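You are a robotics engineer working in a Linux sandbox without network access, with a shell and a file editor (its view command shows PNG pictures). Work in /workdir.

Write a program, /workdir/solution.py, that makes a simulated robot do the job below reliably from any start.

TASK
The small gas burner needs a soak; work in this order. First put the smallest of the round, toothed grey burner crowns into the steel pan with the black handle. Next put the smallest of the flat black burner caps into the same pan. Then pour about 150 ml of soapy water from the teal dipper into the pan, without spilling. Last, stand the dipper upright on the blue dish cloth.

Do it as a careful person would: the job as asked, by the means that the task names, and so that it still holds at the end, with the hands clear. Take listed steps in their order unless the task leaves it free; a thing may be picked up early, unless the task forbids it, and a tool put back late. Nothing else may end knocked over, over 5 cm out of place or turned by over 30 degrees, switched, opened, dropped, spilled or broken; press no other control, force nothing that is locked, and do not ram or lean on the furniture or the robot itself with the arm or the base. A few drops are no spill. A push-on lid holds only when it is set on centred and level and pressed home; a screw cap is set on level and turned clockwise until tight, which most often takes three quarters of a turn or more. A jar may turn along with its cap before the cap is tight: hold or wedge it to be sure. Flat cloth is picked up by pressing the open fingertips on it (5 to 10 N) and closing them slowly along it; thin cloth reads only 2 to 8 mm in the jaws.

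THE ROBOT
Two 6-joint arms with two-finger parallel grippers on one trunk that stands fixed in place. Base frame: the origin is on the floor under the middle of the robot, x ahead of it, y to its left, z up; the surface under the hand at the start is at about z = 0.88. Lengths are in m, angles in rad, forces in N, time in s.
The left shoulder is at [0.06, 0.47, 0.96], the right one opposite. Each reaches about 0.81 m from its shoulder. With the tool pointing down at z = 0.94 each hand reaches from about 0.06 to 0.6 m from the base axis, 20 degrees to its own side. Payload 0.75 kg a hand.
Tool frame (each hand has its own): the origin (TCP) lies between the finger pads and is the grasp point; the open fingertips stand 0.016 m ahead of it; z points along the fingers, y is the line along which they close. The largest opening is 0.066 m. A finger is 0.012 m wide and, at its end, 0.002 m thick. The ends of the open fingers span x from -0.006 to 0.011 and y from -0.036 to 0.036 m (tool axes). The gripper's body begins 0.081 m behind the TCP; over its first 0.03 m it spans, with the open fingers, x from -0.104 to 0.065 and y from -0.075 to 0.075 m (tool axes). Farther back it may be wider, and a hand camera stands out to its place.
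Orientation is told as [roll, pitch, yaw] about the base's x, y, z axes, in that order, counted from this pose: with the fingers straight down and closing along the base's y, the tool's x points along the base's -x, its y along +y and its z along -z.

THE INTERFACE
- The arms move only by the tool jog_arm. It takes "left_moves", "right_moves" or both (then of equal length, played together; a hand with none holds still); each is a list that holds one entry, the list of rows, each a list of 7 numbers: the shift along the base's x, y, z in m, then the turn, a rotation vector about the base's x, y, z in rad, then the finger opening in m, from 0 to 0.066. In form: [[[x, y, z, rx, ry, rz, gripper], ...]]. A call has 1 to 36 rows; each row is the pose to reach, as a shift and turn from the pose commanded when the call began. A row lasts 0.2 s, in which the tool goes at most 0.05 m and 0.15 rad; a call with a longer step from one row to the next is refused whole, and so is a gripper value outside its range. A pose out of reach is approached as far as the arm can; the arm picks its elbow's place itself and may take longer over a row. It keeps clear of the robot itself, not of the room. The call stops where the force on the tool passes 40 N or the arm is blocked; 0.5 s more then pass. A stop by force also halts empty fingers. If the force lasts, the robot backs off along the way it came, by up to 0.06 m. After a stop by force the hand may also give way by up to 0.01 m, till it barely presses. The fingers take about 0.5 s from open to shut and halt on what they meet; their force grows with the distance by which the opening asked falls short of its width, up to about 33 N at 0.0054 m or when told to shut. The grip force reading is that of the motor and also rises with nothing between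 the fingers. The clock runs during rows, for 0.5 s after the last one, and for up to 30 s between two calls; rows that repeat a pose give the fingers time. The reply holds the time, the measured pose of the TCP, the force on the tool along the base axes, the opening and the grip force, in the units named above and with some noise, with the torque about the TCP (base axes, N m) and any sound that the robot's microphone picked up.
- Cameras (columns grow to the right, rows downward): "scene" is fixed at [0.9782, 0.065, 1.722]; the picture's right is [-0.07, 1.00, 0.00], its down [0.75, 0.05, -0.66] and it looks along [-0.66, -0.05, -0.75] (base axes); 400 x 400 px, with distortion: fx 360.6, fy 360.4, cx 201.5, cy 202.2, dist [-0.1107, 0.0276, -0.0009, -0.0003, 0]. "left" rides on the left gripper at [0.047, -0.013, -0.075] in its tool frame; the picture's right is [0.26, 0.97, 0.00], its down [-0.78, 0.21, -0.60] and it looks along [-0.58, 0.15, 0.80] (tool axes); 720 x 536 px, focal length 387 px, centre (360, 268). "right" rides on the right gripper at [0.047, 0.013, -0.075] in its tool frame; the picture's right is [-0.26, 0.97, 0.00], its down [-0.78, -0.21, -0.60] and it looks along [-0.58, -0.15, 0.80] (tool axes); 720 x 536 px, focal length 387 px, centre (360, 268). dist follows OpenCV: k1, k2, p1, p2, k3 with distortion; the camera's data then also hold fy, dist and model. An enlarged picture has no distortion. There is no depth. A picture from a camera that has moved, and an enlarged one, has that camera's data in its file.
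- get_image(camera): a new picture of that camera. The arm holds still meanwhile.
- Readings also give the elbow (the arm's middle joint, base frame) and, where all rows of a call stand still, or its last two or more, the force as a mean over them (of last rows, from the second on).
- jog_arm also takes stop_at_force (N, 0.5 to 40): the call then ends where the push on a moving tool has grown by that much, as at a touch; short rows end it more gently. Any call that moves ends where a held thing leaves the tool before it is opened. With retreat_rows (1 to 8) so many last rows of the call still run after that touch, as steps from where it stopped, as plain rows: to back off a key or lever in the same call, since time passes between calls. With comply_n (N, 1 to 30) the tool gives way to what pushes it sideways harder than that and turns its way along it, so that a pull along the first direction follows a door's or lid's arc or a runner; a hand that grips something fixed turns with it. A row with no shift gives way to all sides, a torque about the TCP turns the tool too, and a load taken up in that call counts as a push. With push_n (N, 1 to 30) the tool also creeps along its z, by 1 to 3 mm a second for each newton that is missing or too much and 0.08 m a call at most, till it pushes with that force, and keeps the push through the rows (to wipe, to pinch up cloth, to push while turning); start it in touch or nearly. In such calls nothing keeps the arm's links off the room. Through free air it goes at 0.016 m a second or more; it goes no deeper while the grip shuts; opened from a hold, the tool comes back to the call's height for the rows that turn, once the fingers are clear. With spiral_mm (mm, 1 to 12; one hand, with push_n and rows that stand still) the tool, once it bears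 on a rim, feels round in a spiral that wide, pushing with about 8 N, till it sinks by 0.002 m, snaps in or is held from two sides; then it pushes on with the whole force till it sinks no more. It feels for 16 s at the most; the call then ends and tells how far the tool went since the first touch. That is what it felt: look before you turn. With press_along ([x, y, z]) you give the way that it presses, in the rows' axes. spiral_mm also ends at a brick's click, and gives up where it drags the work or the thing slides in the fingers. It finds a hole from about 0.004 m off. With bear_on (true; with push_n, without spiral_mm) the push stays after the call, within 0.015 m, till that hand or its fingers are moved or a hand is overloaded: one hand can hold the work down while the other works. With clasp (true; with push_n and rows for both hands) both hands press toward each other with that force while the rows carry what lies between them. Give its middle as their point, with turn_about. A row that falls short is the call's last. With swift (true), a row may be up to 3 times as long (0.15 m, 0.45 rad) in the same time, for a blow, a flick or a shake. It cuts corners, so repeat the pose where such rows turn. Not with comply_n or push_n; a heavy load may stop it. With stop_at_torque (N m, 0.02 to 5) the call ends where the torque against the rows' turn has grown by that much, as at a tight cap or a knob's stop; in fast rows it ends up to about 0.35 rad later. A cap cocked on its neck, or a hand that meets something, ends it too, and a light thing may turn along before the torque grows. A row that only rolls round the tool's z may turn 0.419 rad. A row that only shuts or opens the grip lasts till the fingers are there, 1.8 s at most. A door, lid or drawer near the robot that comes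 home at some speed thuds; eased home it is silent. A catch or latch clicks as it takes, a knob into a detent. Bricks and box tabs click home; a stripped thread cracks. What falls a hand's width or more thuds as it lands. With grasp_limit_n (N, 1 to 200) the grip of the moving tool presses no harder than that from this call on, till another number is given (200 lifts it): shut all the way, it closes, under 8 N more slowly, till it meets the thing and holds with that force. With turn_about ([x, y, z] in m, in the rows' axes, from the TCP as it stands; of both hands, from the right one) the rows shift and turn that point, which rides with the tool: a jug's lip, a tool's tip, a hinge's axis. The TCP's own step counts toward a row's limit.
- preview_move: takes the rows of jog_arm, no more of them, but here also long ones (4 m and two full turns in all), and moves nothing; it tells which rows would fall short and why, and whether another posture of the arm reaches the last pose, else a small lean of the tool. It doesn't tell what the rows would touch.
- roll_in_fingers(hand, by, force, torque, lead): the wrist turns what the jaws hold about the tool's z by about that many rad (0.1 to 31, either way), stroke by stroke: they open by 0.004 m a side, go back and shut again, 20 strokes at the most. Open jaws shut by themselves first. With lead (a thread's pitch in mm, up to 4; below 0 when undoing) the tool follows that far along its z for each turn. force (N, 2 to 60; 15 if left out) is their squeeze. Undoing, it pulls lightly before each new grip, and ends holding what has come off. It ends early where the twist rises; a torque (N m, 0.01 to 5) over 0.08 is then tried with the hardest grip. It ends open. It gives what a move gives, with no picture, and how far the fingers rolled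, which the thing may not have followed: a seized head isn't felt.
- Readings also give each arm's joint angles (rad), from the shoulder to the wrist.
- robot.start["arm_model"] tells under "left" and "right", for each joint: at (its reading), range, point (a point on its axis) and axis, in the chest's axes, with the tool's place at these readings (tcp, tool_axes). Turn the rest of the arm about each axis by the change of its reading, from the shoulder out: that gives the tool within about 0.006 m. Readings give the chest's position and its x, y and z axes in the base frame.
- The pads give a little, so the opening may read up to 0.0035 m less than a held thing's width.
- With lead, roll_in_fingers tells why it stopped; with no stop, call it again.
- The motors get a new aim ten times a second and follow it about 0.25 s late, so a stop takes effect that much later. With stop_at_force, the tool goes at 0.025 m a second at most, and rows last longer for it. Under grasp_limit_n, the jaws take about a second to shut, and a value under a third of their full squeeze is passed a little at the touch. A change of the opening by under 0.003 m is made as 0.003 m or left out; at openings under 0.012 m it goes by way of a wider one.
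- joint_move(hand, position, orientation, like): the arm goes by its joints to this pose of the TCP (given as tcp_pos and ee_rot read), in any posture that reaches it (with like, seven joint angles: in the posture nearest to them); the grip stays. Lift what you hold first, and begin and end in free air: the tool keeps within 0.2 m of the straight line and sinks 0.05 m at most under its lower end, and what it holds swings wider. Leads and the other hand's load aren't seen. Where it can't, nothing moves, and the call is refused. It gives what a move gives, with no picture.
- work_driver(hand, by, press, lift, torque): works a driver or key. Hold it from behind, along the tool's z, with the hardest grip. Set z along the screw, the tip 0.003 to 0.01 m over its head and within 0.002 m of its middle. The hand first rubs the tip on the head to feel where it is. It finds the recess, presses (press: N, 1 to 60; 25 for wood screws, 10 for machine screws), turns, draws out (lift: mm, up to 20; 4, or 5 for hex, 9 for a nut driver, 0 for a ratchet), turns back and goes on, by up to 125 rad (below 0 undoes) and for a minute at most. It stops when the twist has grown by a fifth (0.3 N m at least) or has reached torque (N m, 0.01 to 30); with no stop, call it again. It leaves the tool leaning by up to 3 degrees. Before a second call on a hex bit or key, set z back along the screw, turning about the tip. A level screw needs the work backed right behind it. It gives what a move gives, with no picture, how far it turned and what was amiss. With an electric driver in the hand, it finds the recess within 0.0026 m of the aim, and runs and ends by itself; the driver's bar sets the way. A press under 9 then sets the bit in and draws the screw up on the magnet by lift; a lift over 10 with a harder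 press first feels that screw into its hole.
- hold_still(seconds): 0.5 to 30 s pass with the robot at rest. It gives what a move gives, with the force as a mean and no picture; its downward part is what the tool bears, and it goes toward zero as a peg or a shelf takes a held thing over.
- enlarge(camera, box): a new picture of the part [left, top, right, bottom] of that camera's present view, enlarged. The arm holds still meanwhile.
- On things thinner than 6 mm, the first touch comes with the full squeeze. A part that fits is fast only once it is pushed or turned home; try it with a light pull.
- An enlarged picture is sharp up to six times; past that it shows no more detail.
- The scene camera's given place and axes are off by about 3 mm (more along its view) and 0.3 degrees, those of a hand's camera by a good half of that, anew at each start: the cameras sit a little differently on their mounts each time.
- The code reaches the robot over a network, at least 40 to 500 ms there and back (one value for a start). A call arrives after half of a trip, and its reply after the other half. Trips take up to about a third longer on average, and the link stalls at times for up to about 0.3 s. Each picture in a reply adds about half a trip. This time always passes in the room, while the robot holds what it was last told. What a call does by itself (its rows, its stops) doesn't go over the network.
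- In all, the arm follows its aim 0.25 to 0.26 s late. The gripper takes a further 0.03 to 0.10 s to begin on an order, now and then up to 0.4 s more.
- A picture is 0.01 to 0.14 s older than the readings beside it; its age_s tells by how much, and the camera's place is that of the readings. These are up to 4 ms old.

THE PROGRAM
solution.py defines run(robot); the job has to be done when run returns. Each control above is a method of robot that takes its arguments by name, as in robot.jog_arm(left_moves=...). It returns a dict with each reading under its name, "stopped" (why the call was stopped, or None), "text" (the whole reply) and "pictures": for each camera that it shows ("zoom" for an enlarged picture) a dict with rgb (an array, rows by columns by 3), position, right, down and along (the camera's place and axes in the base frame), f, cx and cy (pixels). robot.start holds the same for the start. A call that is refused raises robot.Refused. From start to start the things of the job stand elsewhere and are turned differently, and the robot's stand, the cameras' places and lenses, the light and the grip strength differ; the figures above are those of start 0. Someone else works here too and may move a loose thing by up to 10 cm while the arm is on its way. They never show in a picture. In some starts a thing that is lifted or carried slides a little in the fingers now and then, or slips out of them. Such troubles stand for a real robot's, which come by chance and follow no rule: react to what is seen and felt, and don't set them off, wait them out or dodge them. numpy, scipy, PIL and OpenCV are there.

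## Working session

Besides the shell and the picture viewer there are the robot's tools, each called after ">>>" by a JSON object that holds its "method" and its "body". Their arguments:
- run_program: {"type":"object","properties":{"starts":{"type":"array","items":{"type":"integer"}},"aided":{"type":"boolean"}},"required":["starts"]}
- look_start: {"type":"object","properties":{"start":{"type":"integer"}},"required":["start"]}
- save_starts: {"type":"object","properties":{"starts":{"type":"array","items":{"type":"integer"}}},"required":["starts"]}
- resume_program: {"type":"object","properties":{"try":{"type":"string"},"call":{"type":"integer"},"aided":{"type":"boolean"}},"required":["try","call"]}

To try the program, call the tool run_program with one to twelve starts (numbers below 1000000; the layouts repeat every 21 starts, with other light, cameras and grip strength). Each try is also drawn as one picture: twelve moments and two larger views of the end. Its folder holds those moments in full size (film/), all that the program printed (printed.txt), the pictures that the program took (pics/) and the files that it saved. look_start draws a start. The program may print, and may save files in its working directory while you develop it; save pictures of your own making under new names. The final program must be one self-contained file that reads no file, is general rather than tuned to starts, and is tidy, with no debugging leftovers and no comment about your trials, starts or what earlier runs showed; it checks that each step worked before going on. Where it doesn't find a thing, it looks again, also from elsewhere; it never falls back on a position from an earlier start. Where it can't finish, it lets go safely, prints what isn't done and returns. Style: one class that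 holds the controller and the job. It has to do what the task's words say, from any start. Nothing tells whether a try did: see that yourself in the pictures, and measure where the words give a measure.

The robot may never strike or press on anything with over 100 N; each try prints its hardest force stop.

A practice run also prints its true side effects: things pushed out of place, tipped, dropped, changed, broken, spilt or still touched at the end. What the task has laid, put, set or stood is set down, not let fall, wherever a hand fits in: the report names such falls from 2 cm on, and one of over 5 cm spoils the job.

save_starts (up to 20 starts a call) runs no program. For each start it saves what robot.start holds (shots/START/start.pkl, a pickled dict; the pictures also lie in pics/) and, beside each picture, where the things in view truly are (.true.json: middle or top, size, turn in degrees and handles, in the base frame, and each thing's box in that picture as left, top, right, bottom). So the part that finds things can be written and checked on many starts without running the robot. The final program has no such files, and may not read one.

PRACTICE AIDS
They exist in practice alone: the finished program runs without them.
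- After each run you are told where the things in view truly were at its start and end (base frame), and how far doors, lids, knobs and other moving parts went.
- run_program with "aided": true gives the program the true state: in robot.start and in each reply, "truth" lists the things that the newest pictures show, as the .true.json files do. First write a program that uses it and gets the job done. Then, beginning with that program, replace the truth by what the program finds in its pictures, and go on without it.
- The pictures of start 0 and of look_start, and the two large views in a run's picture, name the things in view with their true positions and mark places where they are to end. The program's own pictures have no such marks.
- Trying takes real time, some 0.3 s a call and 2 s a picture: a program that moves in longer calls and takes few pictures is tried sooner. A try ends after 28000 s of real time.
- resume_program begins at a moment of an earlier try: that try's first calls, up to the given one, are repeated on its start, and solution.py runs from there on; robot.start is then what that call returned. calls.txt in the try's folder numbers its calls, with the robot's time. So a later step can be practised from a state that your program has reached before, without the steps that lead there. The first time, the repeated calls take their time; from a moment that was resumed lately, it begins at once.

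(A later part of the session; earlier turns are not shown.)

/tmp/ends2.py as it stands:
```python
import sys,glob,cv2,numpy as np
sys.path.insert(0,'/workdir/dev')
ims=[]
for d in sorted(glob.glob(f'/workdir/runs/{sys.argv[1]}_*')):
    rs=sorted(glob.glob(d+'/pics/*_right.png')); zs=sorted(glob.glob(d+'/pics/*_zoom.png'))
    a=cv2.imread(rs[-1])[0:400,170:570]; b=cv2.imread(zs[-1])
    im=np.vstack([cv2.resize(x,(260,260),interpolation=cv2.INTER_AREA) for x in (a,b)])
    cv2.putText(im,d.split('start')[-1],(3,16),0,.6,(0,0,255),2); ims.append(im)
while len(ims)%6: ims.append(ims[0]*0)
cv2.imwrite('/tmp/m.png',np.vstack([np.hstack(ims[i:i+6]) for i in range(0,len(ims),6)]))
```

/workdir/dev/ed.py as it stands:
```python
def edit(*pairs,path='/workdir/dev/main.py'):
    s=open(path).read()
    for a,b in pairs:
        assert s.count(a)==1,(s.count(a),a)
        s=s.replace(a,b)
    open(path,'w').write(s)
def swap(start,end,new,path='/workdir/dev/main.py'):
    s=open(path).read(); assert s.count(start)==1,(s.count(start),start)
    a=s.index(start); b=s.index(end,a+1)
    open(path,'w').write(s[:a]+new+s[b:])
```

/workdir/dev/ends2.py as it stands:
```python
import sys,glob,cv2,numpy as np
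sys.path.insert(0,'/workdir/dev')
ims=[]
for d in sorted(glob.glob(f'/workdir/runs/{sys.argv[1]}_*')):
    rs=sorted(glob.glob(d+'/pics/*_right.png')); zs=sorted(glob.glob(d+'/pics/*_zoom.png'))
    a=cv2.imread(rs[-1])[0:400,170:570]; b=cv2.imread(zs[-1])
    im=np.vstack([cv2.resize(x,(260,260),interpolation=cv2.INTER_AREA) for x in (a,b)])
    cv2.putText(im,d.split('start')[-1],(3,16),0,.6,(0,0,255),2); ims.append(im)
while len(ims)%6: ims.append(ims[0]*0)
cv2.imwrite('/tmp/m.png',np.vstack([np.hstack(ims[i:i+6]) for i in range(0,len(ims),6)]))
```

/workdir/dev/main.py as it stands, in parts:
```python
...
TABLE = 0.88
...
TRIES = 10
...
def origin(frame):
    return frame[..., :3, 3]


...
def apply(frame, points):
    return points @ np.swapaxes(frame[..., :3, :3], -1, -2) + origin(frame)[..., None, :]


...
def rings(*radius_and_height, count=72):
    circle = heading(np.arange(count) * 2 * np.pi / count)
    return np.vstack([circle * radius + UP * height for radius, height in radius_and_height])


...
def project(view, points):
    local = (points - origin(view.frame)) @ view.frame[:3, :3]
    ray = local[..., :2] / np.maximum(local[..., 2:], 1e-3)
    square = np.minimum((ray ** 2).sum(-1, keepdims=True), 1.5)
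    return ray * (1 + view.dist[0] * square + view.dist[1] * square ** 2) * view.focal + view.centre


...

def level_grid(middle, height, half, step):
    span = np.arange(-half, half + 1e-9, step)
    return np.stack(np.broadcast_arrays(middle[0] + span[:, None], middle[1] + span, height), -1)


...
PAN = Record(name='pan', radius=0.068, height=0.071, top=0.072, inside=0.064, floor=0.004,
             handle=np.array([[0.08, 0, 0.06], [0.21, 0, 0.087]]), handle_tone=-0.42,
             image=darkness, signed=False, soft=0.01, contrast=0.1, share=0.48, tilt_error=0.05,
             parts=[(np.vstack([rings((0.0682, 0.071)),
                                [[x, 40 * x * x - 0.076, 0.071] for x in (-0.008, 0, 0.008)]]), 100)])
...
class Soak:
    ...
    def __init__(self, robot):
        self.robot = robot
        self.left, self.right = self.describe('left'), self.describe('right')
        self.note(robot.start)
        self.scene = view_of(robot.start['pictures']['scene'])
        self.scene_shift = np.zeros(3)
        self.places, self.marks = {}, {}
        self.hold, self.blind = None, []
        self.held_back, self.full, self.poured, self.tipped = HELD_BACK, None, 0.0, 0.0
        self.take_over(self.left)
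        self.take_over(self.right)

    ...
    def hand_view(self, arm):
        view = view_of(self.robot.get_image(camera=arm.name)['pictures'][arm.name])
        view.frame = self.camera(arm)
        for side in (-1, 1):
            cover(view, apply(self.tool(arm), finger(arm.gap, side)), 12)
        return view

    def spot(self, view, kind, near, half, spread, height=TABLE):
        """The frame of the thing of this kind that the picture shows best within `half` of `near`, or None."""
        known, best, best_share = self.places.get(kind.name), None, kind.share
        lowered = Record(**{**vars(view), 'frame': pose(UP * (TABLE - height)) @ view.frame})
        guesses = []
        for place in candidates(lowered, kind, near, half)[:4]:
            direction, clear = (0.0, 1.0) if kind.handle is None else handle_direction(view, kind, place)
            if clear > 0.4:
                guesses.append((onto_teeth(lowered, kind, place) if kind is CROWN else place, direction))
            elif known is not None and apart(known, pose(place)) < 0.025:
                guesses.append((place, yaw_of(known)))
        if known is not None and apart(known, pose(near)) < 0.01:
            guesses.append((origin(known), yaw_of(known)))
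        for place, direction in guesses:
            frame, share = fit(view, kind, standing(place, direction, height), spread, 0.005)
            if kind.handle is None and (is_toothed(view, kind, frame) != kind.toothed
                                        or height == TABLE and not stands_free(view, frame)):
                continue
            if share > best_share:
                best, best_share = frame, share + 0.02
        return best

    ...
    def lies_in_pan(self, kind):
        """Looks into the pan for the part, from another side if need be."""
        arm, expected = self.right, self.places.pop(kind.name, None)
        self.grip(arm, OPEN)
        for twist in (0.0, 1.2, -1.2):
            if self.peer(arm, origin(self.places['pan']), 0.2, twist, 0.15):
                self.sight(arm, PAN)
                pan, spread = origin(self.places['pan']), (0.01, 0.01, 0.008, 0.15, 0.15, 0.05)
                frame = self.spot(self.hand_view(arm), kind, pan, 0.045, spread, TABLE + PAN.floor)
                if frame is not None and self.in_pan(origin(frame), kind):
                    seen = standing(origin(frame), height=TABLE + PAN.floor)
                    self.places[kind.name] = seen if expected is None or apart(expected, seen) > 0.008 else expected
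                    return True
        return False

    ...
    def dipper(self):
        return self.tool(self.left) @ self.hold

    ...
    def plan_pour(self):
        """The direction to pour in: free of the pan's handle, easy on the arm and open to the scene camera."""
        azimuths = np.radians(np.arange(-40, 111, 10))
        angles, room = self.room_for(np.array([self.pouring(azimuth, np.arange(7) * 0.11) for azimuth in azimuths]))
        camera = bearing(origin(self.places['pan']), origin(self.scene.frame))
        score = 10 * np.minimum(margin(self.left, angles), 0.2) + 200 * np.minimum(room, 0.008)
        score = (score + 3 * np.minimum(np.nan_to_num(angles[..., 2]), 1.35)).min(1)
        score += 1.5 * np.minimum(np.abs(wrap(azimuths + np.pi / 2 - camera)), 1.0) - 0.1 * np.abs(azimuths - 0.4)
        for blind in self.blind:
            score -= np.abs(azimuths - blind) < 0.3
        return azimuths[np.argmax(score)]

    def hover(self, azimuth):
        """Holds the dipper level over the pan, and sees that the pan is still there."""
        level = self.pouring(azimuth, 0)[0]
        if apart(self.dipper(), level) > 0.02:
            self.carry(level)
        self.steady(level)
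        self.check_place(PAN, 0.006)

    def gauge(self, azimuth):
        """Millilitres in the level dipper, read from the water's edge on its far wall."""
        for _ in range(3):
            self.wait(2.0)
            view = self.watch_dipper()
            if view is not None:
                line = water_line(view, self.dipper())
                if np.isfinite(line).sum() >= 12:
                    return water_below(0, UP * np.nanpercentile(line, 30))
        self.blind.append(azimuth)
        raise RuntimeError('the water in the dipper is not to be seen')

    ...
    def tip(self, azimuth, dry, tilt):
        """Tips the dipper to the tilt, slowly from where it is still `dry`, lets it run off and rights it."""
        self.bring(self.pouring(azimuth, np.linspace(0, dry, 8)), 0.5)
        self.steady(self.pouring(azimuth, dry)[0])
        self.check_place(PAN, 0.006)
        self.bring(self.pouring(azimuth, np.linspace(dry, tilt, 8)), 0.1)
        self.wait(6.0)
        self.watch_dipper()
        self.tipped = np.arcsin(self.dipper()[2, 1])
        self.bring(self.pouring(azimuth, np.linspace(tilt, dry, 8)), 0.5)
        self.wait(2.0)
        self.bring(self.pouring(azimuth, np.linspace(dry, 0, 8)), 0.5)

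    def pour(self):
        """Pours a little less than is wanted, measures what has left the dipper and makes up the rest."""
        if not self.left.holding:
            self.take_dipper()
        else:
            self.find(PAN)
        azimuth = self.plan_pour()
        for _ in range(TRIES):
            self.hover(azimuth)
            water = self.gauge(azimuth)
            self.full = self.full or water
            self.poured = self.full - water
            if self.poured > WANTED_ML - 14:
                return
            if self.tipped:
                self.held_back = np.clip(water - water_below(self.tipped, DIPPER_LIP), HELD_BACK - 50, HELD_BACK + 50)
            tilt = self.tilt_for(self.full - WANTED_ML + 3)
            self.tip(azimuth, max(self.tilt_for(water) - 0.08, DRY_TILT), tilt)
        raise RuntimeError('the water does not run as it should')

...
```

View /tmp/m.png

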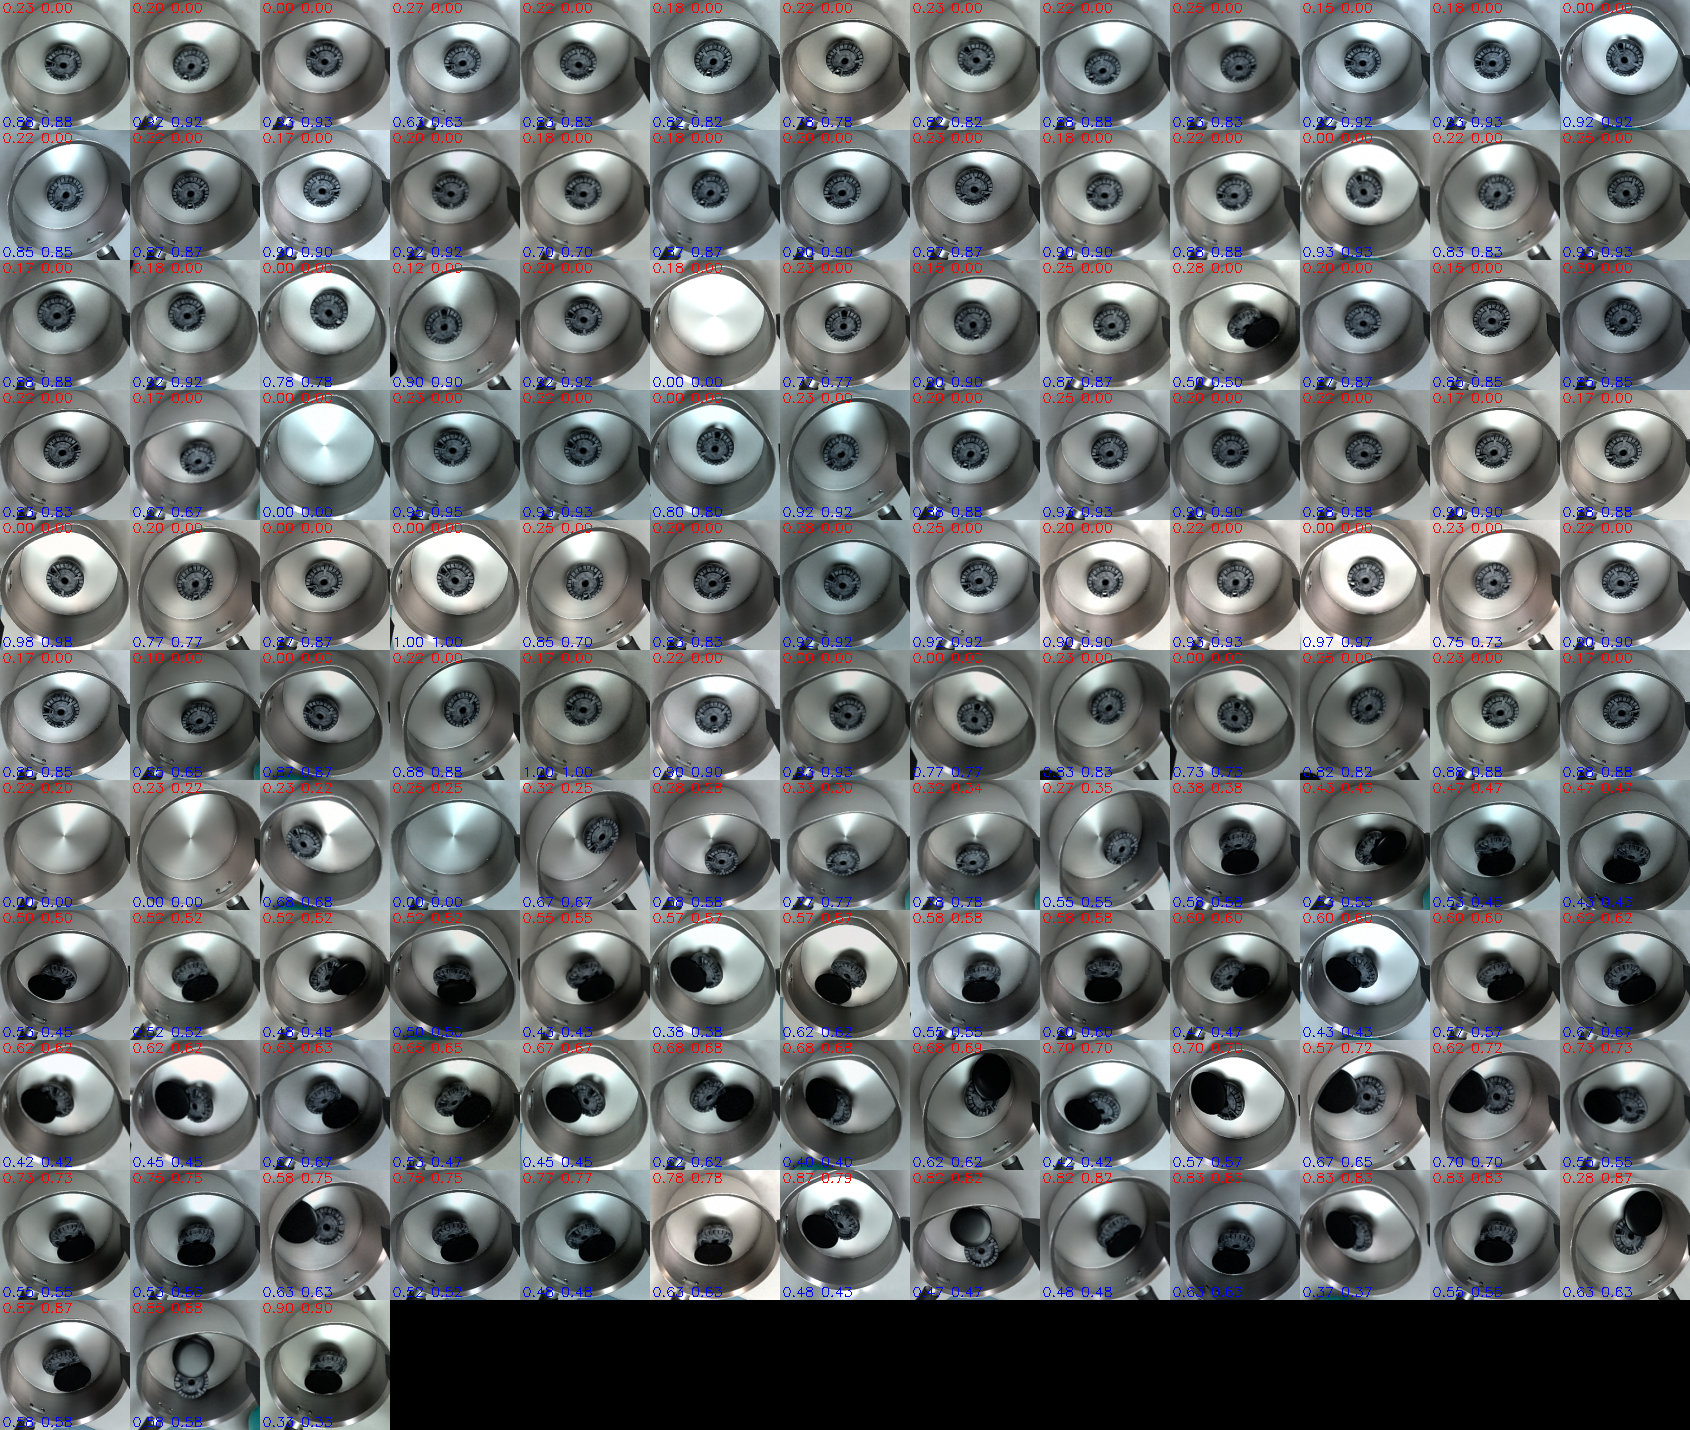

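```bash
cd /workdir/dev; cp main.py main_045.py; cat > fix26.py <<'E'
from ed import *
edit(('''def level_grid(middle''','''def look_through(view, opening):
    """Marks all of a picture as hidden but for what shows through a convex opening."""
    view.free *= cv2.fillConvexPoly(np.zeros_like(view.free), cv2.convexHull(np.int32(project(view, opening))), 1)


def level_grid(middle'''),
('''        known, best, best_share = self.places.get(kind.name), None, kind.share
''','''        known, best, best_share = self.places.get(kind.name), None, kind.share * (1 if height == TABLE else 0.8)
'''),
('''                pan, spread = origin(self.places['pan']), (0.01, 0.01, 0.008, 0.15, 0.15, 0.05)
                frame = self.spot(self.hand_view(arm), kind, pan, 0.045, spread, TABLE + PAN.floor)
''','''                view, pan, spread = self.hand_view(arm), self.places['pan'], (0.01, 0.01, 0.008, 0.15, 0.15, 0.05)
                look_through(view, apply(pan, rings((PAN.inside - 0.002, PAN.top))))
                frame = self.spot(view, kind, origin(pan), 0.045, spread, TABLE + PAN.floor)
'''),
('''        self.tipped = np.arcsin(self.dipper()[2, 1])
''','''        self.tipped = max(self.tipped, np.arcsin(self.dipper()[2, 1]))
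'''),
('''        self.hold, self.blind = None, []''','''        self.hold, self.poor_azimuths = None, []'''),
('''        for blind in self.blind:
            score -= np.abs(azimuths - blind) < 0.3
''','''        for poor in self.poor_azimuths:
            score -= np.abs(azimuths - poor) < 0.3
'''),
('''        self.blind.append(azimuth)''','''        self.poor_azimuths.append(azimuth)'''),
('''        for _ in range(TRIES):
            self.hover(azimuth)''','''        for _ in range(5):
            self.hover(azimuth)'''),
('''        raise RuntimeError('the water does not run as it should')''','''        self.poor_azimuths.append(azimuth)
        raise RuntimeError('the water does not run as it should')'''))
E
python fix26.py; awk 'length>120' main.py; diff main_045.py main.py; cp main.py ../solution.py; grep -n "" ../runs/045_start207/calls.txt | sed -n 100,104p
```

```text
213a214,218
> def look_through(view, opening):
>     """Marks all of a picture as hidden but for what shows through a convex opening."""
>     view.free *= cv2.fillConvexPoly(np.zeros_like(view.free), cv2.convexHull(np.int32(project(view, opening))), 1)
> 
> 
437c442
<         self.hold, self.blind = None, []
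---
>         self.hold, self.poor_azimuths = None, []
643c648
<         known, best, best_share = self.places.get(kind.name), None, kind.share
---
>         known, best, best_share = self.places.get(kind.name), None, kind.share * (1 if height == TABLE else 0.8)
956,957c961,963
<                 pan, spread = origin(self.places['pan']), (0.01, 0.01, 0.008, 0.15, 0.15, 0.05)
<                 frame = self.spot(self.hand_view(arm), kind, pan, 0.045, spread, TABLE + PAN.floor)
---
>                 view, pan, spread = self.hand_view(arm), self.places['pan'], (0.01, 0.01, 0.008, 0.15, 0.15, 0.05)
>                 look_through(view, apply(pan, rings((PAN.inside - 0.002, PAN.top))))
>                 frame = self.spot(view, kind, origin(pan), 0.045, spread, TABLE + PAN.floor)
1167,1168c1173,1174
<         for blind in self.blind:
<             score -= np.abs(azimuths - blind) < 0.3
---
>         for poor in self.poor_azimuths:
>             score -= np.abs(azimuths - poor) < 0.3
1188c1194
<         self.blind.append(azimuth)
---
>         self.poor_azimuths.append(azimuth)
1204c1210
<         self.tipped = np.arcsin(self.dipper()[2, 1])
---
>         self.tipped = max(self.tipped, np.arcsin(self.dipper()[2, 1]))
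1216c1222
<         for _ in range(TRIES):
---
>         for _ in range(5):
1226a1233
>         self.poor_azimuths.append(azimuth)
100:100 216.6 s jog_arm
101:101 221.8 s jog_arm
102:102 227.1 s jog_arm
103:103 229.3 s jog_arm
104:104 236.0 s jog_arm
```

>>> {"method": "run_program", "body": {"starts": [212,213,214,215,216,217,218,219,220,221,222,223]}}

```text
start 212: the program ran to its end; ended at 366 s after 210 calls; force stops 0; side effects: none; picture: runs/047_start212/film.png
truly, at the start (base frame, m): small burner crown middle [0.28, -0.223, 0.89], turned -93.0 degrees; milk pan middle [0.515, -0.064, 0.929], turned 0.0 degrees; small burner cap middle [0.443, -0.236, 0.882], turned 179.0 degrees; water dipper middle [0.322, 0.261, 0.925], turned 97.0 degrees; dish cloth middle [0.628, 0.113, 0.881], its own corners [[0.521, 0.209, 0.881], [0.529, 0.013, 0.881], [0.728, 0.02, 0.881], [0.72, 0.217, 0.881]], 100% lying open; washing up bowl middle [0.685, 0.505, 0.955], turned 0.0 degrees
truly, at the end (base frame, m): small burner crown middle [0.575, -0.442, 0.89], turned 56.0 degrees; milk pan middle [0.516, -0.063, 0.929], turned 0.0 degrees; water dipper middle [0.576, 0.153, 0.926], turned 150.0 degrees; dish cloth middle [0.628, 0.113, 0.881], its own corners [[0.521, 0.209, 0.881], [0.529, 0.013, 0.881], [0.728, 0.02, 0.881], [0.72, 0.217, 0.881]], 100% lying open; top drawer middle [0.467, 0.375, 0.756], slid to 0.0 (shut 0.0, open 0.475); wok burner ring middle [0.615, -0.528, 0.883], turned -90.0 degrees
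truly, parts that move: top drawer slides from 0 (shut) to 475 (open) mm: 0 at the start, 0 to 0 on the way, 0 at the end; cleaning cupboard door turns from 0 (shut) to 108 (open) degrees: 0 at the start, 0 to 0 on the way, 0 at the end; second drawer slides from 0 (shut) to 475 (open) mm: 0 at the start, 0 to 0 on the way, 0 at the end
Trying again: the dipper is not where it was.
Done; about 150 ml were poured.

start 213: the program ran to its end; ended at 346 s after 180 calls; force stops 0; side effects: none; picture: runs/047_start213/film.png
truly, at the start (base frame, m): small burner crown middle [0.26, -0.129, 0.89], turned -133.0 degrees; milk pan middle [0.515, -0.063, 0.929], turned 0.0 degrees; small burner cap middle [0.392, -0.267, 0.882], turned -164.0 degrees; water dipper middle [0.322, 0.182, 0.925], turned -98.0 degrees; dish cloth middle [0.628, 0.113, 0.881], its own corners [[0.521, 0.21, 0.881], [0.529, 0.013, 0.881], [0.728, 0.02, 0.881], [0.72, 0.217, 0.881]], 100% lying open; washing up bowl middle [0.685, 0.505, 0.955], turned 0.0 degrees
truly, at the end (base frame, m): small burner crown middle [0.44, -0.065, 0.897], turned 18.0 degrees; milk pan middle [0.516, -0.064, 0.929], turned 1.0 degrees; water dipper middle [0.576, 0.152, 0.926], turned 148.0 degrees; dish cloth middle [0.628, 0.113, 0.881], its own corners [[0.521, 0.209, 0.881], [0.529, 0.013, 0.881], [0.728, 0.02, 0.881], [0.72, 0.217, 0.881]], 100% lying open; wok burner ring middle [0.615, -0.528, 0.883], turned -90.0 degrees
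truly, parts that move: top drawer slides from 0 (shut) to 475 (open) mm: 0 at the start, 0 to 0 on the way, 0 at the end
Done; about 136 ml were poured.

start 214: the program ran to its end; ended at 359 s after 190 calls; force stops 0; side effects: none; picture: runs/047_start214/film.png
truly, at the start (base frame, m): small burner crown middle [0.473, -0.207, 0.89], turned -62.0 degrees; milk pan middle [0.353, -0.044, 0.929], turned -170.0 degrees; small burner cap middle [0.4, -0.295, 0.882], turned 19.0 degrees; water dipper middle [0.362, 0.16, 0.925], turned -177.0 degrees; dish cloth middle [0.628, 0.113, 0.881], its own corners [[0.521, 0.209, 0.881], [0.529, 0.013, 0.881], [0.728, 0.02, 0.881], [0.72, 0.217, 0.881]], 100% lying open
truly, at the end (base frame, m): small burner crown middle [0.431, -0.034, 0.897], turned 169.0 degrees; milk pan middle [0.349, -0.047, 0.929], turned -171.0 degrees; water dipper middle [0.577, 0.153, 0.926], turned 150.0 degrees; dish cloth middle [0.627, 0.112, 0.881], its own corners [[0.522, 0.208, 0.881], [0.529, 0.011, 0.881], [0.728, 0.018, 0.881], [0.719, 0.216, 0.881]], 100% lying open; wok burner ring middle [0.615, -0.528, 0.883], turned -90.0 degrees
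truly, parts that move: top drawer slides from 0 (shut) to 475 (open) mm: 0 at the start, 0 to 0 on the way, 0 at the end
Done; about 145 ml were poured.

start 215: the program ran to its end; ended at 513 s after 255 calls; force stops 0; side effects: none; picture: runs/047_start215/film.png
truly, at the start (base frame, m): small burner crown middle [0.282, -0.1, 0.89], turned 178.0 degrees; milk pan middle [0.515, -0.063, 0.929], turned 0.0 degrees; small burner cap middle [0.402, -0.304, 0.882], turned -47.0 degrees; water dipper middle [0.316, 0.274, 0.925], turned 77.0 degrees; dish cloth middle [0.628, 0.113, 0.881], its own corners [[0.521, 0.21, 0.881], [0.529, 0.013, 0.881], [0.728, 0.02, 0.881], [0.72, 0.217, 0.881]], 100% lying open; washing up bowl middle [0.685, 0.505, 0.955], turned 0.0 degrees
truly, at the end (base frame, m): milk pan middle [0.515, -0.063, 0.929], turned 0.0 degrees; water dipper middle [0.576, 0.153, 0.926], turned 151.0 degrees; dish cloth middle [0.628, 0.113, 0.881], its own corners [[0.521, 0.21, 0.881], [0.529, 0.013, 0.881], [0.728, 0.02, 0.881], [0.72, 0.217, 0.881]], 100% lying open; wok burner ring middle [0.615, -0.528, 0.883], turned -90.0 degrees
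truly, parts that move: top drawer slides from 0 (shut) to 475 (open) mm: 0 at the start, 0 to 0 on the way, 0 at the end
Trying again: the cap slipped out of the hand.
Trying again: the cap slipped out of the hand.
Done; about 158 ml were poured.

start 216: the program ran to its end; ended at 717 s after 408 calls; force stops 0; side effects: wipe cloth was pushed out of place; picture: runs/047_start216/film.png
truly, at the start (base frame, m): small burner crown middle [0.343, -0.082, 0.89], turned -143.0 degrees; milk pan middle [0.515, 0.037, 0.929], turned 0.0 degrees; small burner cap middle [0.479, -0.231, 0.882], turned 126.0 degrees; water dipper middle [0.347, 0.298, 0.925], turned -11.0 degrees; dish cloth middle [0.628, 0.213, 0.881], its own corners [[0.521, 0.31, 0.881], [0.529, 0.113, 0.881], [0.728, 0.12, 0.881], [0.72, 0.317, 0.881]], 100% lying open; wok burner ring middle [0.615, -0.428, 0.883], turned -90.0 degrees
truly, at the end (base frame, m): small burner crown middle [0.445, 0.048, 0.897], turned -80.0 degrees; milk pan middle [0.513, 0.035, 0.929], turned 0.0 degrees; small burner cap middle [0.473, 0.04, 0.898], turned -152.0 degrees; water dipper middle [0.523, 0.313, 0.926], turned 149.0 degrees; dish cloth middle [0.58, 0.267, 0.881], its own corners [[0.446, 0.313, 0.881], [0.531, 0.137, 0.881], [0.708, 0.223, 0.881], [0.624, 0.397, 0.881]], 100% lying open; wok burner ring middle [0.615, -0.428, 0.883], turned -90.0 degrees
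truly, parts that move: top drawer slides from 0 (shut) to 475 (open) mm: 0 at the start, 0 to 0 on the way, 0 at the end; cleaning cupboard door turns from 0 (shut) to 108 (open) degrees: 0 at the start, 0 to 0 on the way, 0 at the end
Trying again: the cap slipped out of the hand.
Trying again: the cloth is nowhere to be seen.
Trying again: the dipper slipped out of the hand.
Trying again: the cloth is nowhere to be seen.
Trying again: the cloth is nowhere to be seen.
Done; about 154 ml were poured.

start 217: the program ran to its end; ended at 351 s after 192 calls; force stops 0; side effects: none; picture: runs/047_start217/film.png
truly, at the start (base frame, m): small burner crown middle [0.27, -0.095, 0.89], turned -129.0 degrees; milk pan middle [0.515, -0.014, 0.929], turned 0.0 degrees; small burner cap middle [0.417, -0.239, 0.882], turned -70.0 degrees; water dipper middle [0.361, 0.408, 0.925], turned 92.0 degrees; dish cloth middle [0.628, 0.163, 0.881], its own corners [[0.521, 0.259, 0.881], [0.529, 0.063, 0.881], [0.728, 0.07, 0.881], [0.72, 0.267, 0.881]], 100% lying open
truly, at the end (base frame, m): milk pan middle [0.515, -0.014, 0.929], turned 0.0 degrees; water dipper middle [0.574, 0.199, 0.926], turned 152.0 degrees; dish cloth middle [0.628, 0.163, 0.881], its own corners [[0.522, 0.259, 0.881], [0.53, 0.062, 0.881], [0.728, 0.07, 0.881], [0.72, 0.267, 0.881]], 100% lying open; wok burner ring middle [0.615, -0.478, 0.883], turned -90.0 degrees
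truly, parts that move: top drawer slides from 0 (shut) to 475 (open) mm: 0 at the start, 0 to 0 on the way, 0 at the end
Done; about 148 ml were poured.

start 218: the program ran to its end; ended at 350 s after 184 calls; force stops 0; side effects: none; picture: runs/047_start218/film.png
truly, at the start (base frame, m): small burner crown middle [0.444, -0.205, 0.89], turned -164.0 degrees; milk pan middle [0.515, -0.063, 0.929], turned 0.0 degrees; small burner cap middle [0.489, -0.292, 0.882], turned 93.0 degrees; water dipper middle [0.383, 0.244, 0.925], turned 110.0 degrees; dish cloth middle [0.628, 0.113, 0.881], its own corners [[0.521, 0.21, 0.881], [0.529, 0.013, 0.881], [0.728, 0.02, 0.881], [0.72, 0.217, 0.881]], 100% lying open
truly, at the end (base frame, m): small burner crown middle [0.44, -0.058, 0.897], turned 136.0 degrees; milk pan middle [0.515, -0.063, 0.929], turned 0.0 degrees; water dipper middle [0.578, 0.152, 0.926], turned 150.0 degrees; dish cloth middle [0.629, 0.112, 0.881], its own corners [[0.524, 0.21, 0.881], [0.529, 0.013, 0.881], [0.728, 0.018, 0.881], [0.721, 0.215, 0.881]], 100% lying open; wok burner ring middle [0.615, -0.528, 0.883], turned -90.0 degrees
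truly, parts that move: top drawer slides from 0 (shut) to 475 (open) mm: 0 at the start, 0 to 0 on the way, 0 at the end
Trying again: the cap is not where it was.
Done; about 156 ml were poured.

start 219: the program ran to its end; ended at 467 s after 238 calls; force stops 0; side effects: none; picture: runs/047_start219/film.png
truly, at the start (base frame, m): small burner crown middle [0.306, -0.136, 0.89], turned 51.0 degrees; milk pan middle [0.515, -0.064, 0.929], turned 0.0 degrees; small burner cap middle [0.442, -0.204, 0.882], turned 135.0 degrees; water dipper middle [0.352, 0.172, 0.925], turned 173.0 degrees; dish cloth middle [0.628, 0.113, 0.881], its own corners [[0.521, 0.209, 0.881], [0.529, 0.013, 0.881], [0.728, 0.02, 0.881], [0.72, 0.217, 0.881]], 100% lying open; washing up bowl middle [0.685, 0.505, 0.955], turned 0.0 degrees
truly, at the end (base frame, m): small burner crown middle [0.442, -0.058, 0.897], turned 131.0 degrees; milk pan middle [0.515, -0.064, 0.929], turned 0.0 degrees; water dipper middle [0.574, 0.149, 0.926], turned 153.0 degrees; dish cloth middle [0.628, 0.113, 0.881], its own corners [[0.521, 0.209, 0.881], [0.529, 0.012, 0.881], [0.728, 0.02, 0.881], [0.72, 0.217, 0.881]], 100% lying open; wok burner ring middle [0.615, -0.528, 0.883], turned -90.0 degrees
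Trying again: the crown is not where it was.
Trying again: the cap slipped out of the hand.
Done; about 147 ml were poured.

start 220: the program ran to its end; ended at 349 s after 176 calls; force stops 0; side effects: none; picture: runs/047_start220/film.png
truly, at the start (base frame, m): small burner crown middle [0.321, -0.123, 0.89], turned -122.0 degrees; milk pan middle [0.515, -0.064, 0.929], turned 0.0 degrees; small burner cap middle [0.334, -0.273, 0.882], turned -5.0 degrees; water dipper middle [0.333, 0.126, 0.925], turned 180.0 degrees; dish cloth middle [0.628, 0.113, 0.881], its own corners [[0.521, 0.209, 0.881], [0.529, 0.013, 0.881], [0.728, 0.02, 0.881], [0.72, 0.217, 0.881]], 100% lying open
truly, at the end (base frame, m): small burner crown middle [0.444, -0.058, 0.897], turned -55.0 degrees; milk pan middle [0.516, -0.064, 0.929], turned 0.0 degrees; water dipper middle [0.577, 0.154, 0.926], turned 150.0 degrees; dish cloth middle [0.628, 0.113, 0.881], its own corners [[0.522, 0.209, 0.881], [0.529, 0.013, 0.881], [0.728, 0.02, 0.881], [0.72, 0.217, 0.881]], 100% lying open; wok burner ring middle [0.615, -0.528, 0.883], turned -90.0 degrees
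truly, parts that move: top drawer slides from 0 (shut) to 475 (open) mm: 0 at the start, 0 to 0 on the way, 0 at the end
Done; about 164 ml were poured.

start 221: the program ran to its end; ended at 364 s after 185 calls; force stops 0; side effects: none; picture: runs/047_start221/film.png
truly, at the start (base frame, m): small burner crown middle [0.36, -0.315, 0.89], turned -149.0 degrees; milk pan middle [0.515, -0.063, 0.929], turned 0.0 degrees; small burner cap middle [0.48, -0.354, 0.882], turned 19.0 degrees; water dipper middle [0.34, 0.224, 0.925], turned -123.0 degrees; dish cloth middle [0.628, 0.113, 0.881], its own corners [[0.521, 0.21, 0.881], [0.529, 0.013, 0.881], [0.728, 0.02, 0.881], [0.72, 0.217, 0.881]], 100% lying open
truly, at the end (base frame, m): milk pan middle [0.515, -0.064, 0.929], turned 0.0 degrees; water dipper middle [0.581, 0.153, 0.926], turned 149.0 degrees; dish cloth middle [0.628, 0.113, 0.881], its own corners [[0.523, 0.21, 0.881], [0.529, 0.013, 0.881], [0.728, 0.019, 0.881], [0.72, 0.216, 0.881]], 100% lying open; wok burner ring middle [0.615, -0.528, 0.883], turned -90.0 degrees
truly, parts that move: top drawer slides from 0 (shut) to 475 (open) mm: 0 at the start, 0 to 0 on the way, 0 at the end
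Trying again: the crown is not where it was.
Done; about 159 ml were poured.

start 222: the program ran to its end; ended at 385 s after 190 calls; force stops 0; side effects: none; picture: runs/047_start222/film.png
truly, at the start (base frame, m): small burner crown middle [0.303, -0.32, 0.89], turned -33.0 degrees; milk pan middle [0.354, -0.121, 0.929], turned -151.0 degrees; small burner cap middle [0.492, -0.328, 0.882], turned 0.0 degrees; water dipper middle [0.383, 0.194, 0.925], turned 110.0 degrees; dish cloth middle [0.628, 0.063, 0.881], its own corners [[0.521, 0.159, 0.881], [0.529, -0.037, 0.881], [0.728, -0.03, 0.881], [0.72, 0.167, 0.881]], 100% lying open; washing up bowl middle [0.685, 0.455, 0.955], turned 0.0 degrees
truly, at the end (base frame, m): milk pan middle [0.354, -0.122, 0.929], turned -151.0 degrees; water dipper middle [0.573, 0.099, 0.926], turned 152.0 degrees; dish cloth middle [0.628, 0.064, 0.881], its own corners [[0.522, 0.159, 0.881], [0.531, -0.037, 0.881], [0.729, -0.029, 0.881], [0.72, 0.168, 0.881]], 100% lying open; wok burner ring middle [0.615, -0.578, 0.883], turned -90.0 degrees
Done; about 157 ml were poured.

start 223: the program ran to its end; ended at 318 s after 172 calls; force stops 0; side effects: none; picture: runs/047_start223/film.png
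truly, at the start (base frame, m): small burner crown middle [0.356, -0.269, 0.89], turned -80.0 degrees; milk pan middle [0.515, -0.064, 0.929], turned 0.0 degrees; small burner cap middle [0.464, -0.287, 0.882], turned -53.0 degrees; water dipper middle [0.351, 0.2, 0.925], turned 22.0 degrees; dish cloth middle [0.628, 0.113, 0.881], its own corners [[0.521, 0.209, 0.881], [0.529, 0.013, 0.881], [0.728, 0.02, 0.881], [0.72, 0.217, 0.881]], 100% lying open
truly, at the end (base frame, m): small burner crown middle [0.444, -0.056, 0.897], turned 145.0 degrees; milk pan middle [0.514, -0.063, 0.929], turned 0.0 degrees; water dipper middle [0.578, 0.152, 0.926], turned 149.0 degrees; dish cloth middle [0.628, 0.113, 0.881], its own corners [[0.521, 0.209, 0.881], [0.529, 0.013, 0.881], [0.728, 0.02, 0.881], [0.72, 0.217, 0.881]], 100% lying open; wok burner ring middle [0.615, -0.528, 0.883], turned -90.0 degrees
truly, parts that move: top drawer slides from 0 (shut) to 475 (open) mm: 0 at the start, 0 to 0 on the way, 0 at the end
Done; about 141 ml were poured.
```

View /workdir/runs/047_start212/film.png

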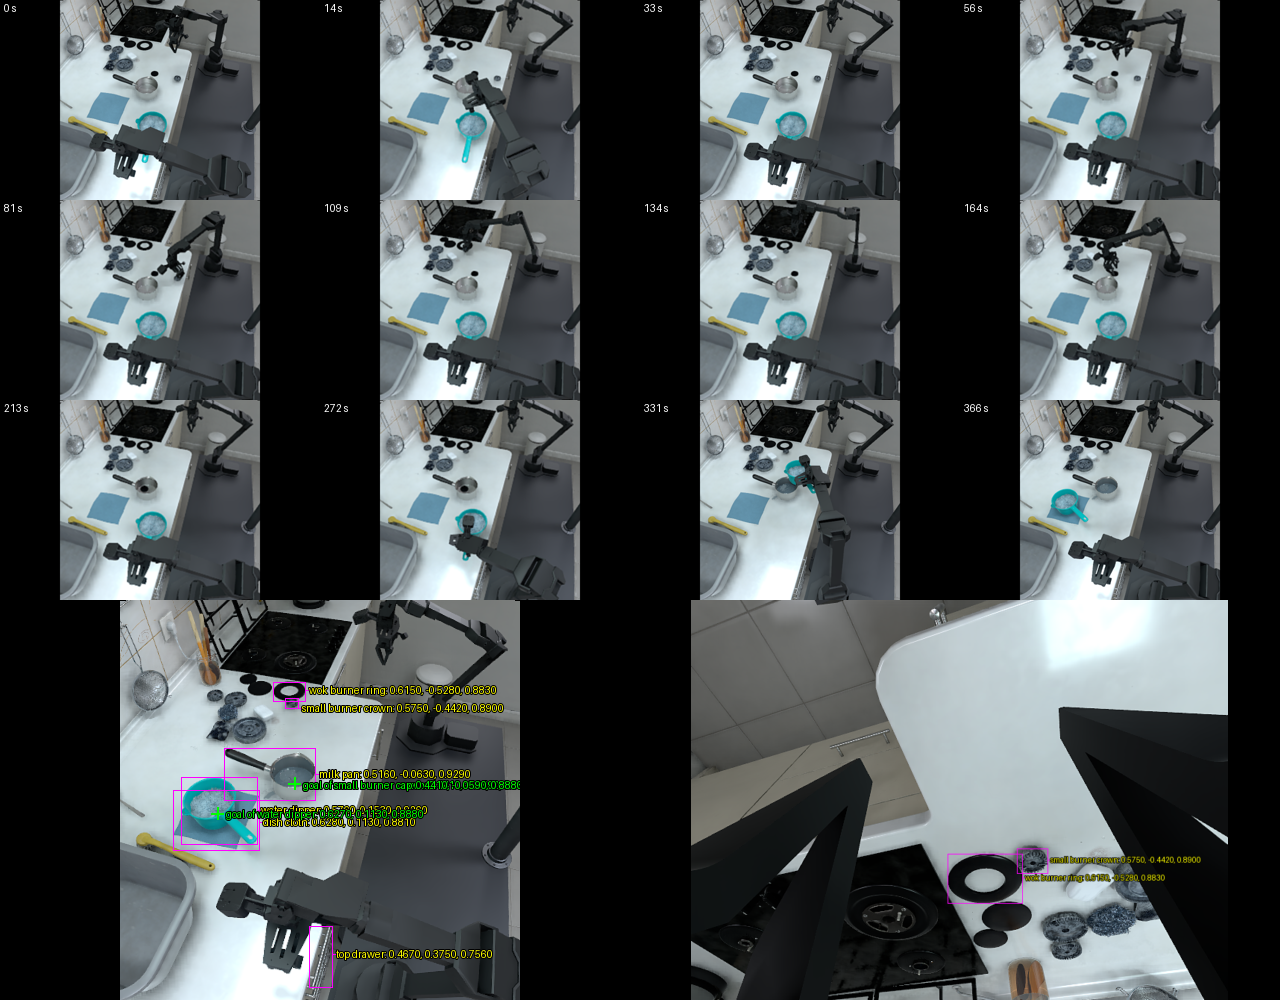

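View /workdir/runs/047_start216/film.png

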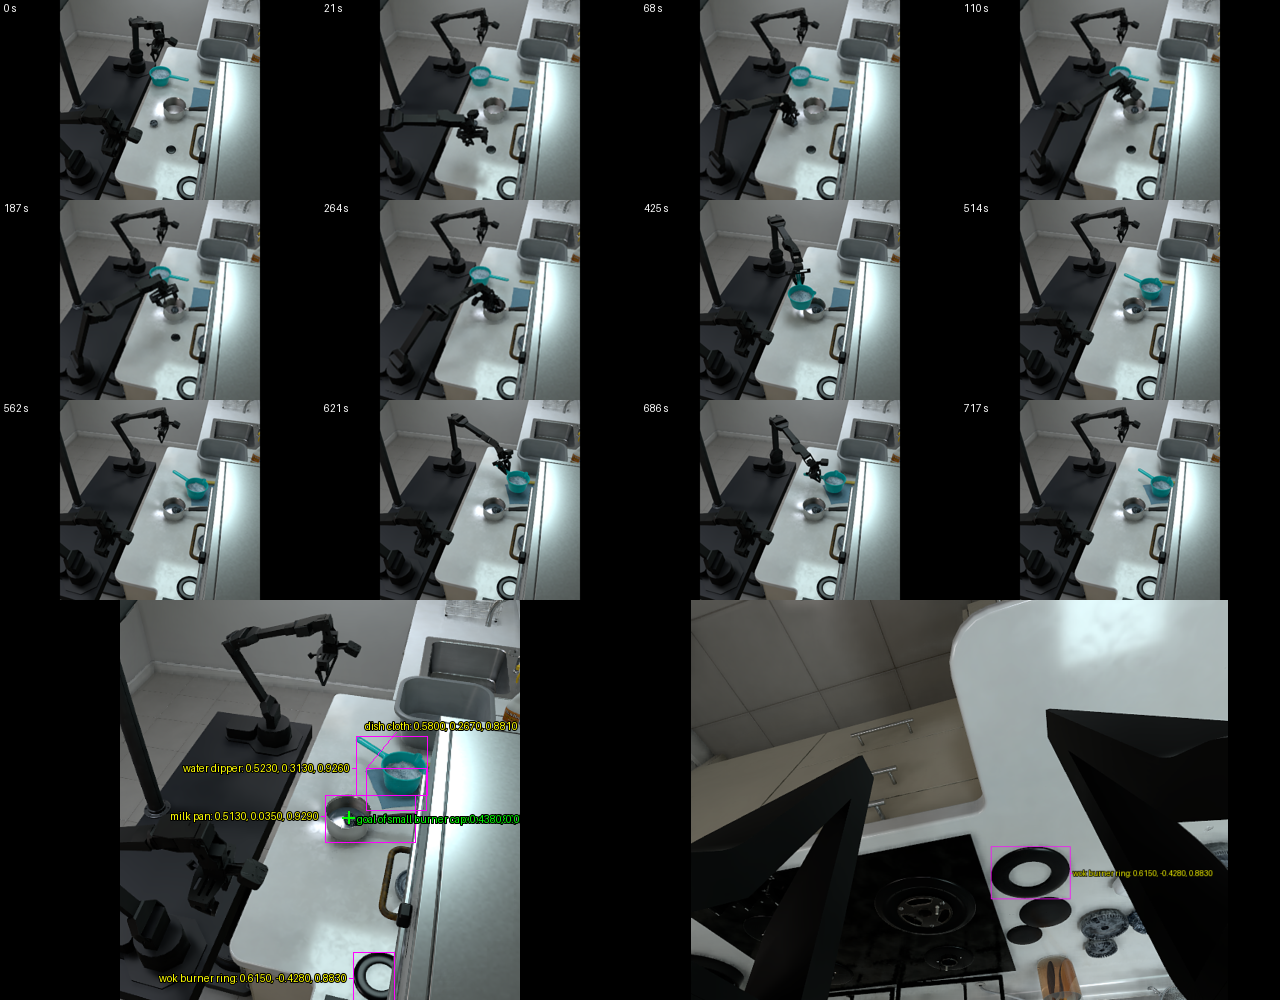

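```bash
cd /workdir/dev; python ends2.py 047; ls ../runs/047_start216/pics | grep png | sed 's/.png//' | tr '\n' ' '
```

```text
000_left 000_right 000_scene 006_scene 007_zoom 008_zoom 009_zoom 010_zoom 011_scene 012_zoom 013_scene 014_zoom 015_scene 016_zoom 017_zoom 019_right 022_right 027_right 030_right 032_zoom 033_zoom 036_right 042_right 044_right 047_right 057_zoom 073_right 074_right 076_zoom 077_zoom 080_right 084_right 087_right 089_right 106_right 107_right 110_right 111_right 115_right 116_right 118_zoom 120_scene 121_zoom 123_right 127_right 130_right 132_right 141_zoom 154_right 155_right 158_zoom 159_zoom 161_left 164_left 167_left 171_left 173_left 175_zoom 177_zoom 179_zoom 181_zoom 182_zoom 185_zoom 186_zoom 188_zoom 189_zoom 191_zoom 192_zoom 194_zoom 195_zoom 197_zoom 198_zoom 200_zoom 203_zoom 205_zoom 207_zoom 212_zoom 216_zoom 218_zoom 220_zoom 222_zoom 224_zoom 228_zoom 232_zoom 234_zoom 236_zoom 237_scene 238_zoom 240_zoom 241_zoom 243_zoom 244_zoom 246_zoom 247_zoom 249_zoom 250_zoom 252_zoom 253_scene 254_zoom 256_zoom 258_zoom 260_zoom 264_zoom 265_scene 266_scene 268_zoom 269_zoom 272_left 274_left 280_zoom 284_left 286_left 288_zoom 290_zoom 292_zoom 294_zoom 295_scene 296_zoom 300_zoom 301_scene 302_zoom 305_left 307_left 309_zoom 312_zoom 314_zoom 316_zoom 317_scene 318_zoom 320_zoom 321_zoom 323_zoom 324_zoom 326_zoom 327_scene 328_zoom 330_zoom 332_zoom 334_zoom 338_zoom 339_scene 340_scene 342_zoom 343_zoom 346_left 348_left 354_zoom 357_left 360_left 363_zoom 365_zoom 367_zoom 369_zoom 370_scene 371_zoom 373_zoom 374_zoom 376_zoom 378_zoom 379_zoom 381_zoom 382_scene 383_zoom 385_zoom 387_zoom 389_zoom 393_zoom 394_scene 395_scene 397_zoom 398_zoom 401_left 403_left 410_zoom 413_left 416_left 418_zoom 420_zoom 422_zoom 424_zoom 425_scene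 426_zoom 428_zoom 429_zoom 431_zoom 432_zoom 434_zoom 435_scene 436_zoom 438_zoom 440_zoom 442_zoom 446_zoom 447_scene 
```

```bash
cd /workdir/dev; ls ../runs/047_start212/pics | grep png | sed 's/.png//' | tr '\n' ' '; echo; head -110 ../runs/047_start212/calls.txt | awk '{printf "%s:%s:%s ", $1,$2,$4}'; cp /tmp/m.png /tmp/ends047.png
```

```text
000_left 000_right 000_scene 006_scene 007_zoom 008_scene 009_zoom 012_left 014_left 017_left 019_left 022_left 023_zoom 024_zoom 025_zoom 027_scene 028_zoom 029_scene 030_zoom 031_scene 032_zoom 033_zoom 035_right 038_right 043_right 045_right 048_zoom 049_zoom 052_right 056_right 059_right 062_right 073_zoom 088_right 089_right 092_zoom 094_scene 095_zoom 096_zoom 097_zoom 098_zoom 099_zoom 100_zoom 101_zoom 102_zoom 103_scene 104_zoom 105_zoom 107_right 112_right 115_right 118_right 127_zoom 139_right 140_right 144_zoom 145_zoom 147_left 150_left 153_left 157_left 160_zoom 161_zoom 165_left 167_left 170_zoom 172_zoom 174_zoom 177_zoom 178_zoom 180_zoom 181_zoom 183_zoom 184_zoom 186_zoom 187_zoom 190_zoom 191_zoom 193_zoom 194_zoom 196_zoom 198_zoom 200_zoom 202_zoom 207_zoom 212_zoom 214_zoom 216_zoom 217_scene 218_zoom 220_zoom 221_zoom 223_zoom 224_zoom 226_zoom 227_zoom 229_zoom 230_scene 231_zoom 233_zoom 235_zoom 237_zoom 242_zoom 243_scene 
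1:0.8:joint_move 2:1.6:joint_move 3:3.4:jog_arm 4:8.2:jog_arm 5:8.3:get_image 6:8.6:enlarge 7:8.8:get_image 8:9.1:enlarge 9:13.9:jog_arm 10:14.0:get_image 11:17.1:jog_arm 12:17.2:get_image 13:21.7:jog_arm 14:21.8:get_image 15:25.5:jog_arm 16:25.6:get_image 17:28.5:jog_arm 18:28.6:get_image 19:28.9:enlarge 20:29.2:enlarge 21:29.4:enlarge 22:32.5:jog_arm 23:32.6:get_image 24:32.9:enlarge 25:33.2:get_image 26:33.5:enlarge 27:33.7:get_image 28:34.0:enlarge 29:34.3:enlarge 30:38.5:jog_arm 31:38.5:get_image 32:44.5:jog_arm 33:44.6:get_image 34:50.5:jog_arm 35:55.9:jog_arm 36:56.0:get_image 37:60.5:jog_arm 38:60.6:get_image 39:62.7:jog_arm 40:62.8:enlarge 41:63.1:enlarge 42:68.3:jog_arm 43:68.4:get_image 44:72.6:jog_arm 45:74.0:jog_arm 46:74.1:get_image 47:77.0:jog_arm 48:78.4:jog_arm 49:78.5:get_image 50:81.0:jog_arm 51:81.1:get_image 52:83.3:jog_arm 53:84.7:jog_arm 54:87.1:jog_arm 55:88.9:jog_arm 56:90.7:jog_arm 57:96.9:jog_arm 58:102.3:jog_arm 59:102.4:enlarge 60:107.2:jog_arm 61:108.5:jog_arm 62:110.0:jog_arm 63:111.4:jog_arm 64:113.2:jog_arm 65:114.8:jog_arm 66:119.0:jog_arm 67:120.9:jog_arm 68:127.3:jog_arm 69:133.7:jog_arm 70:133.8:get_image 71:134.3:get_image 72:136.3:jog_arm 73:136.4:enlarge 74:140.8:jog_arm 75:140.8:get_image 76:141.0:enlarge 77:141.5:enlarge 78:141.9:enlarge 79:142.3:enlarge 80:142.8:enlarge 81:143.0:enlarge 82:143.3:enlarge 83:143.7:enlarge 84:144.1:get_image 85:144.4:enlarge 86:144.6:enlarge 87:149.0:jog_arm 88:149.1:get_image 89:153.9:jog_arm 90:155.3:jog_arm 91:156.8:jog_arm 92:156.9:get_image 93:159.6:jog_arm 94:161.0:jog_arm 95:161.1:get_image 96:163.7:jog_arm 97:163.8:get_image 98:165.5:jog_arm 99:167.0:jog_arm 100:168.4:jog_arm 101:170.2:jog_arm 102:172.0:jog_arm 103:173.8:jog_arm 104:181.3:jog_arm 105:181.4:enlarge 106:185.4:jog_arm 107:187.2:jog_arm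 108:188.6:jog_arm 109:190.0:jog_arm 110:191.8:jog_arm 
```

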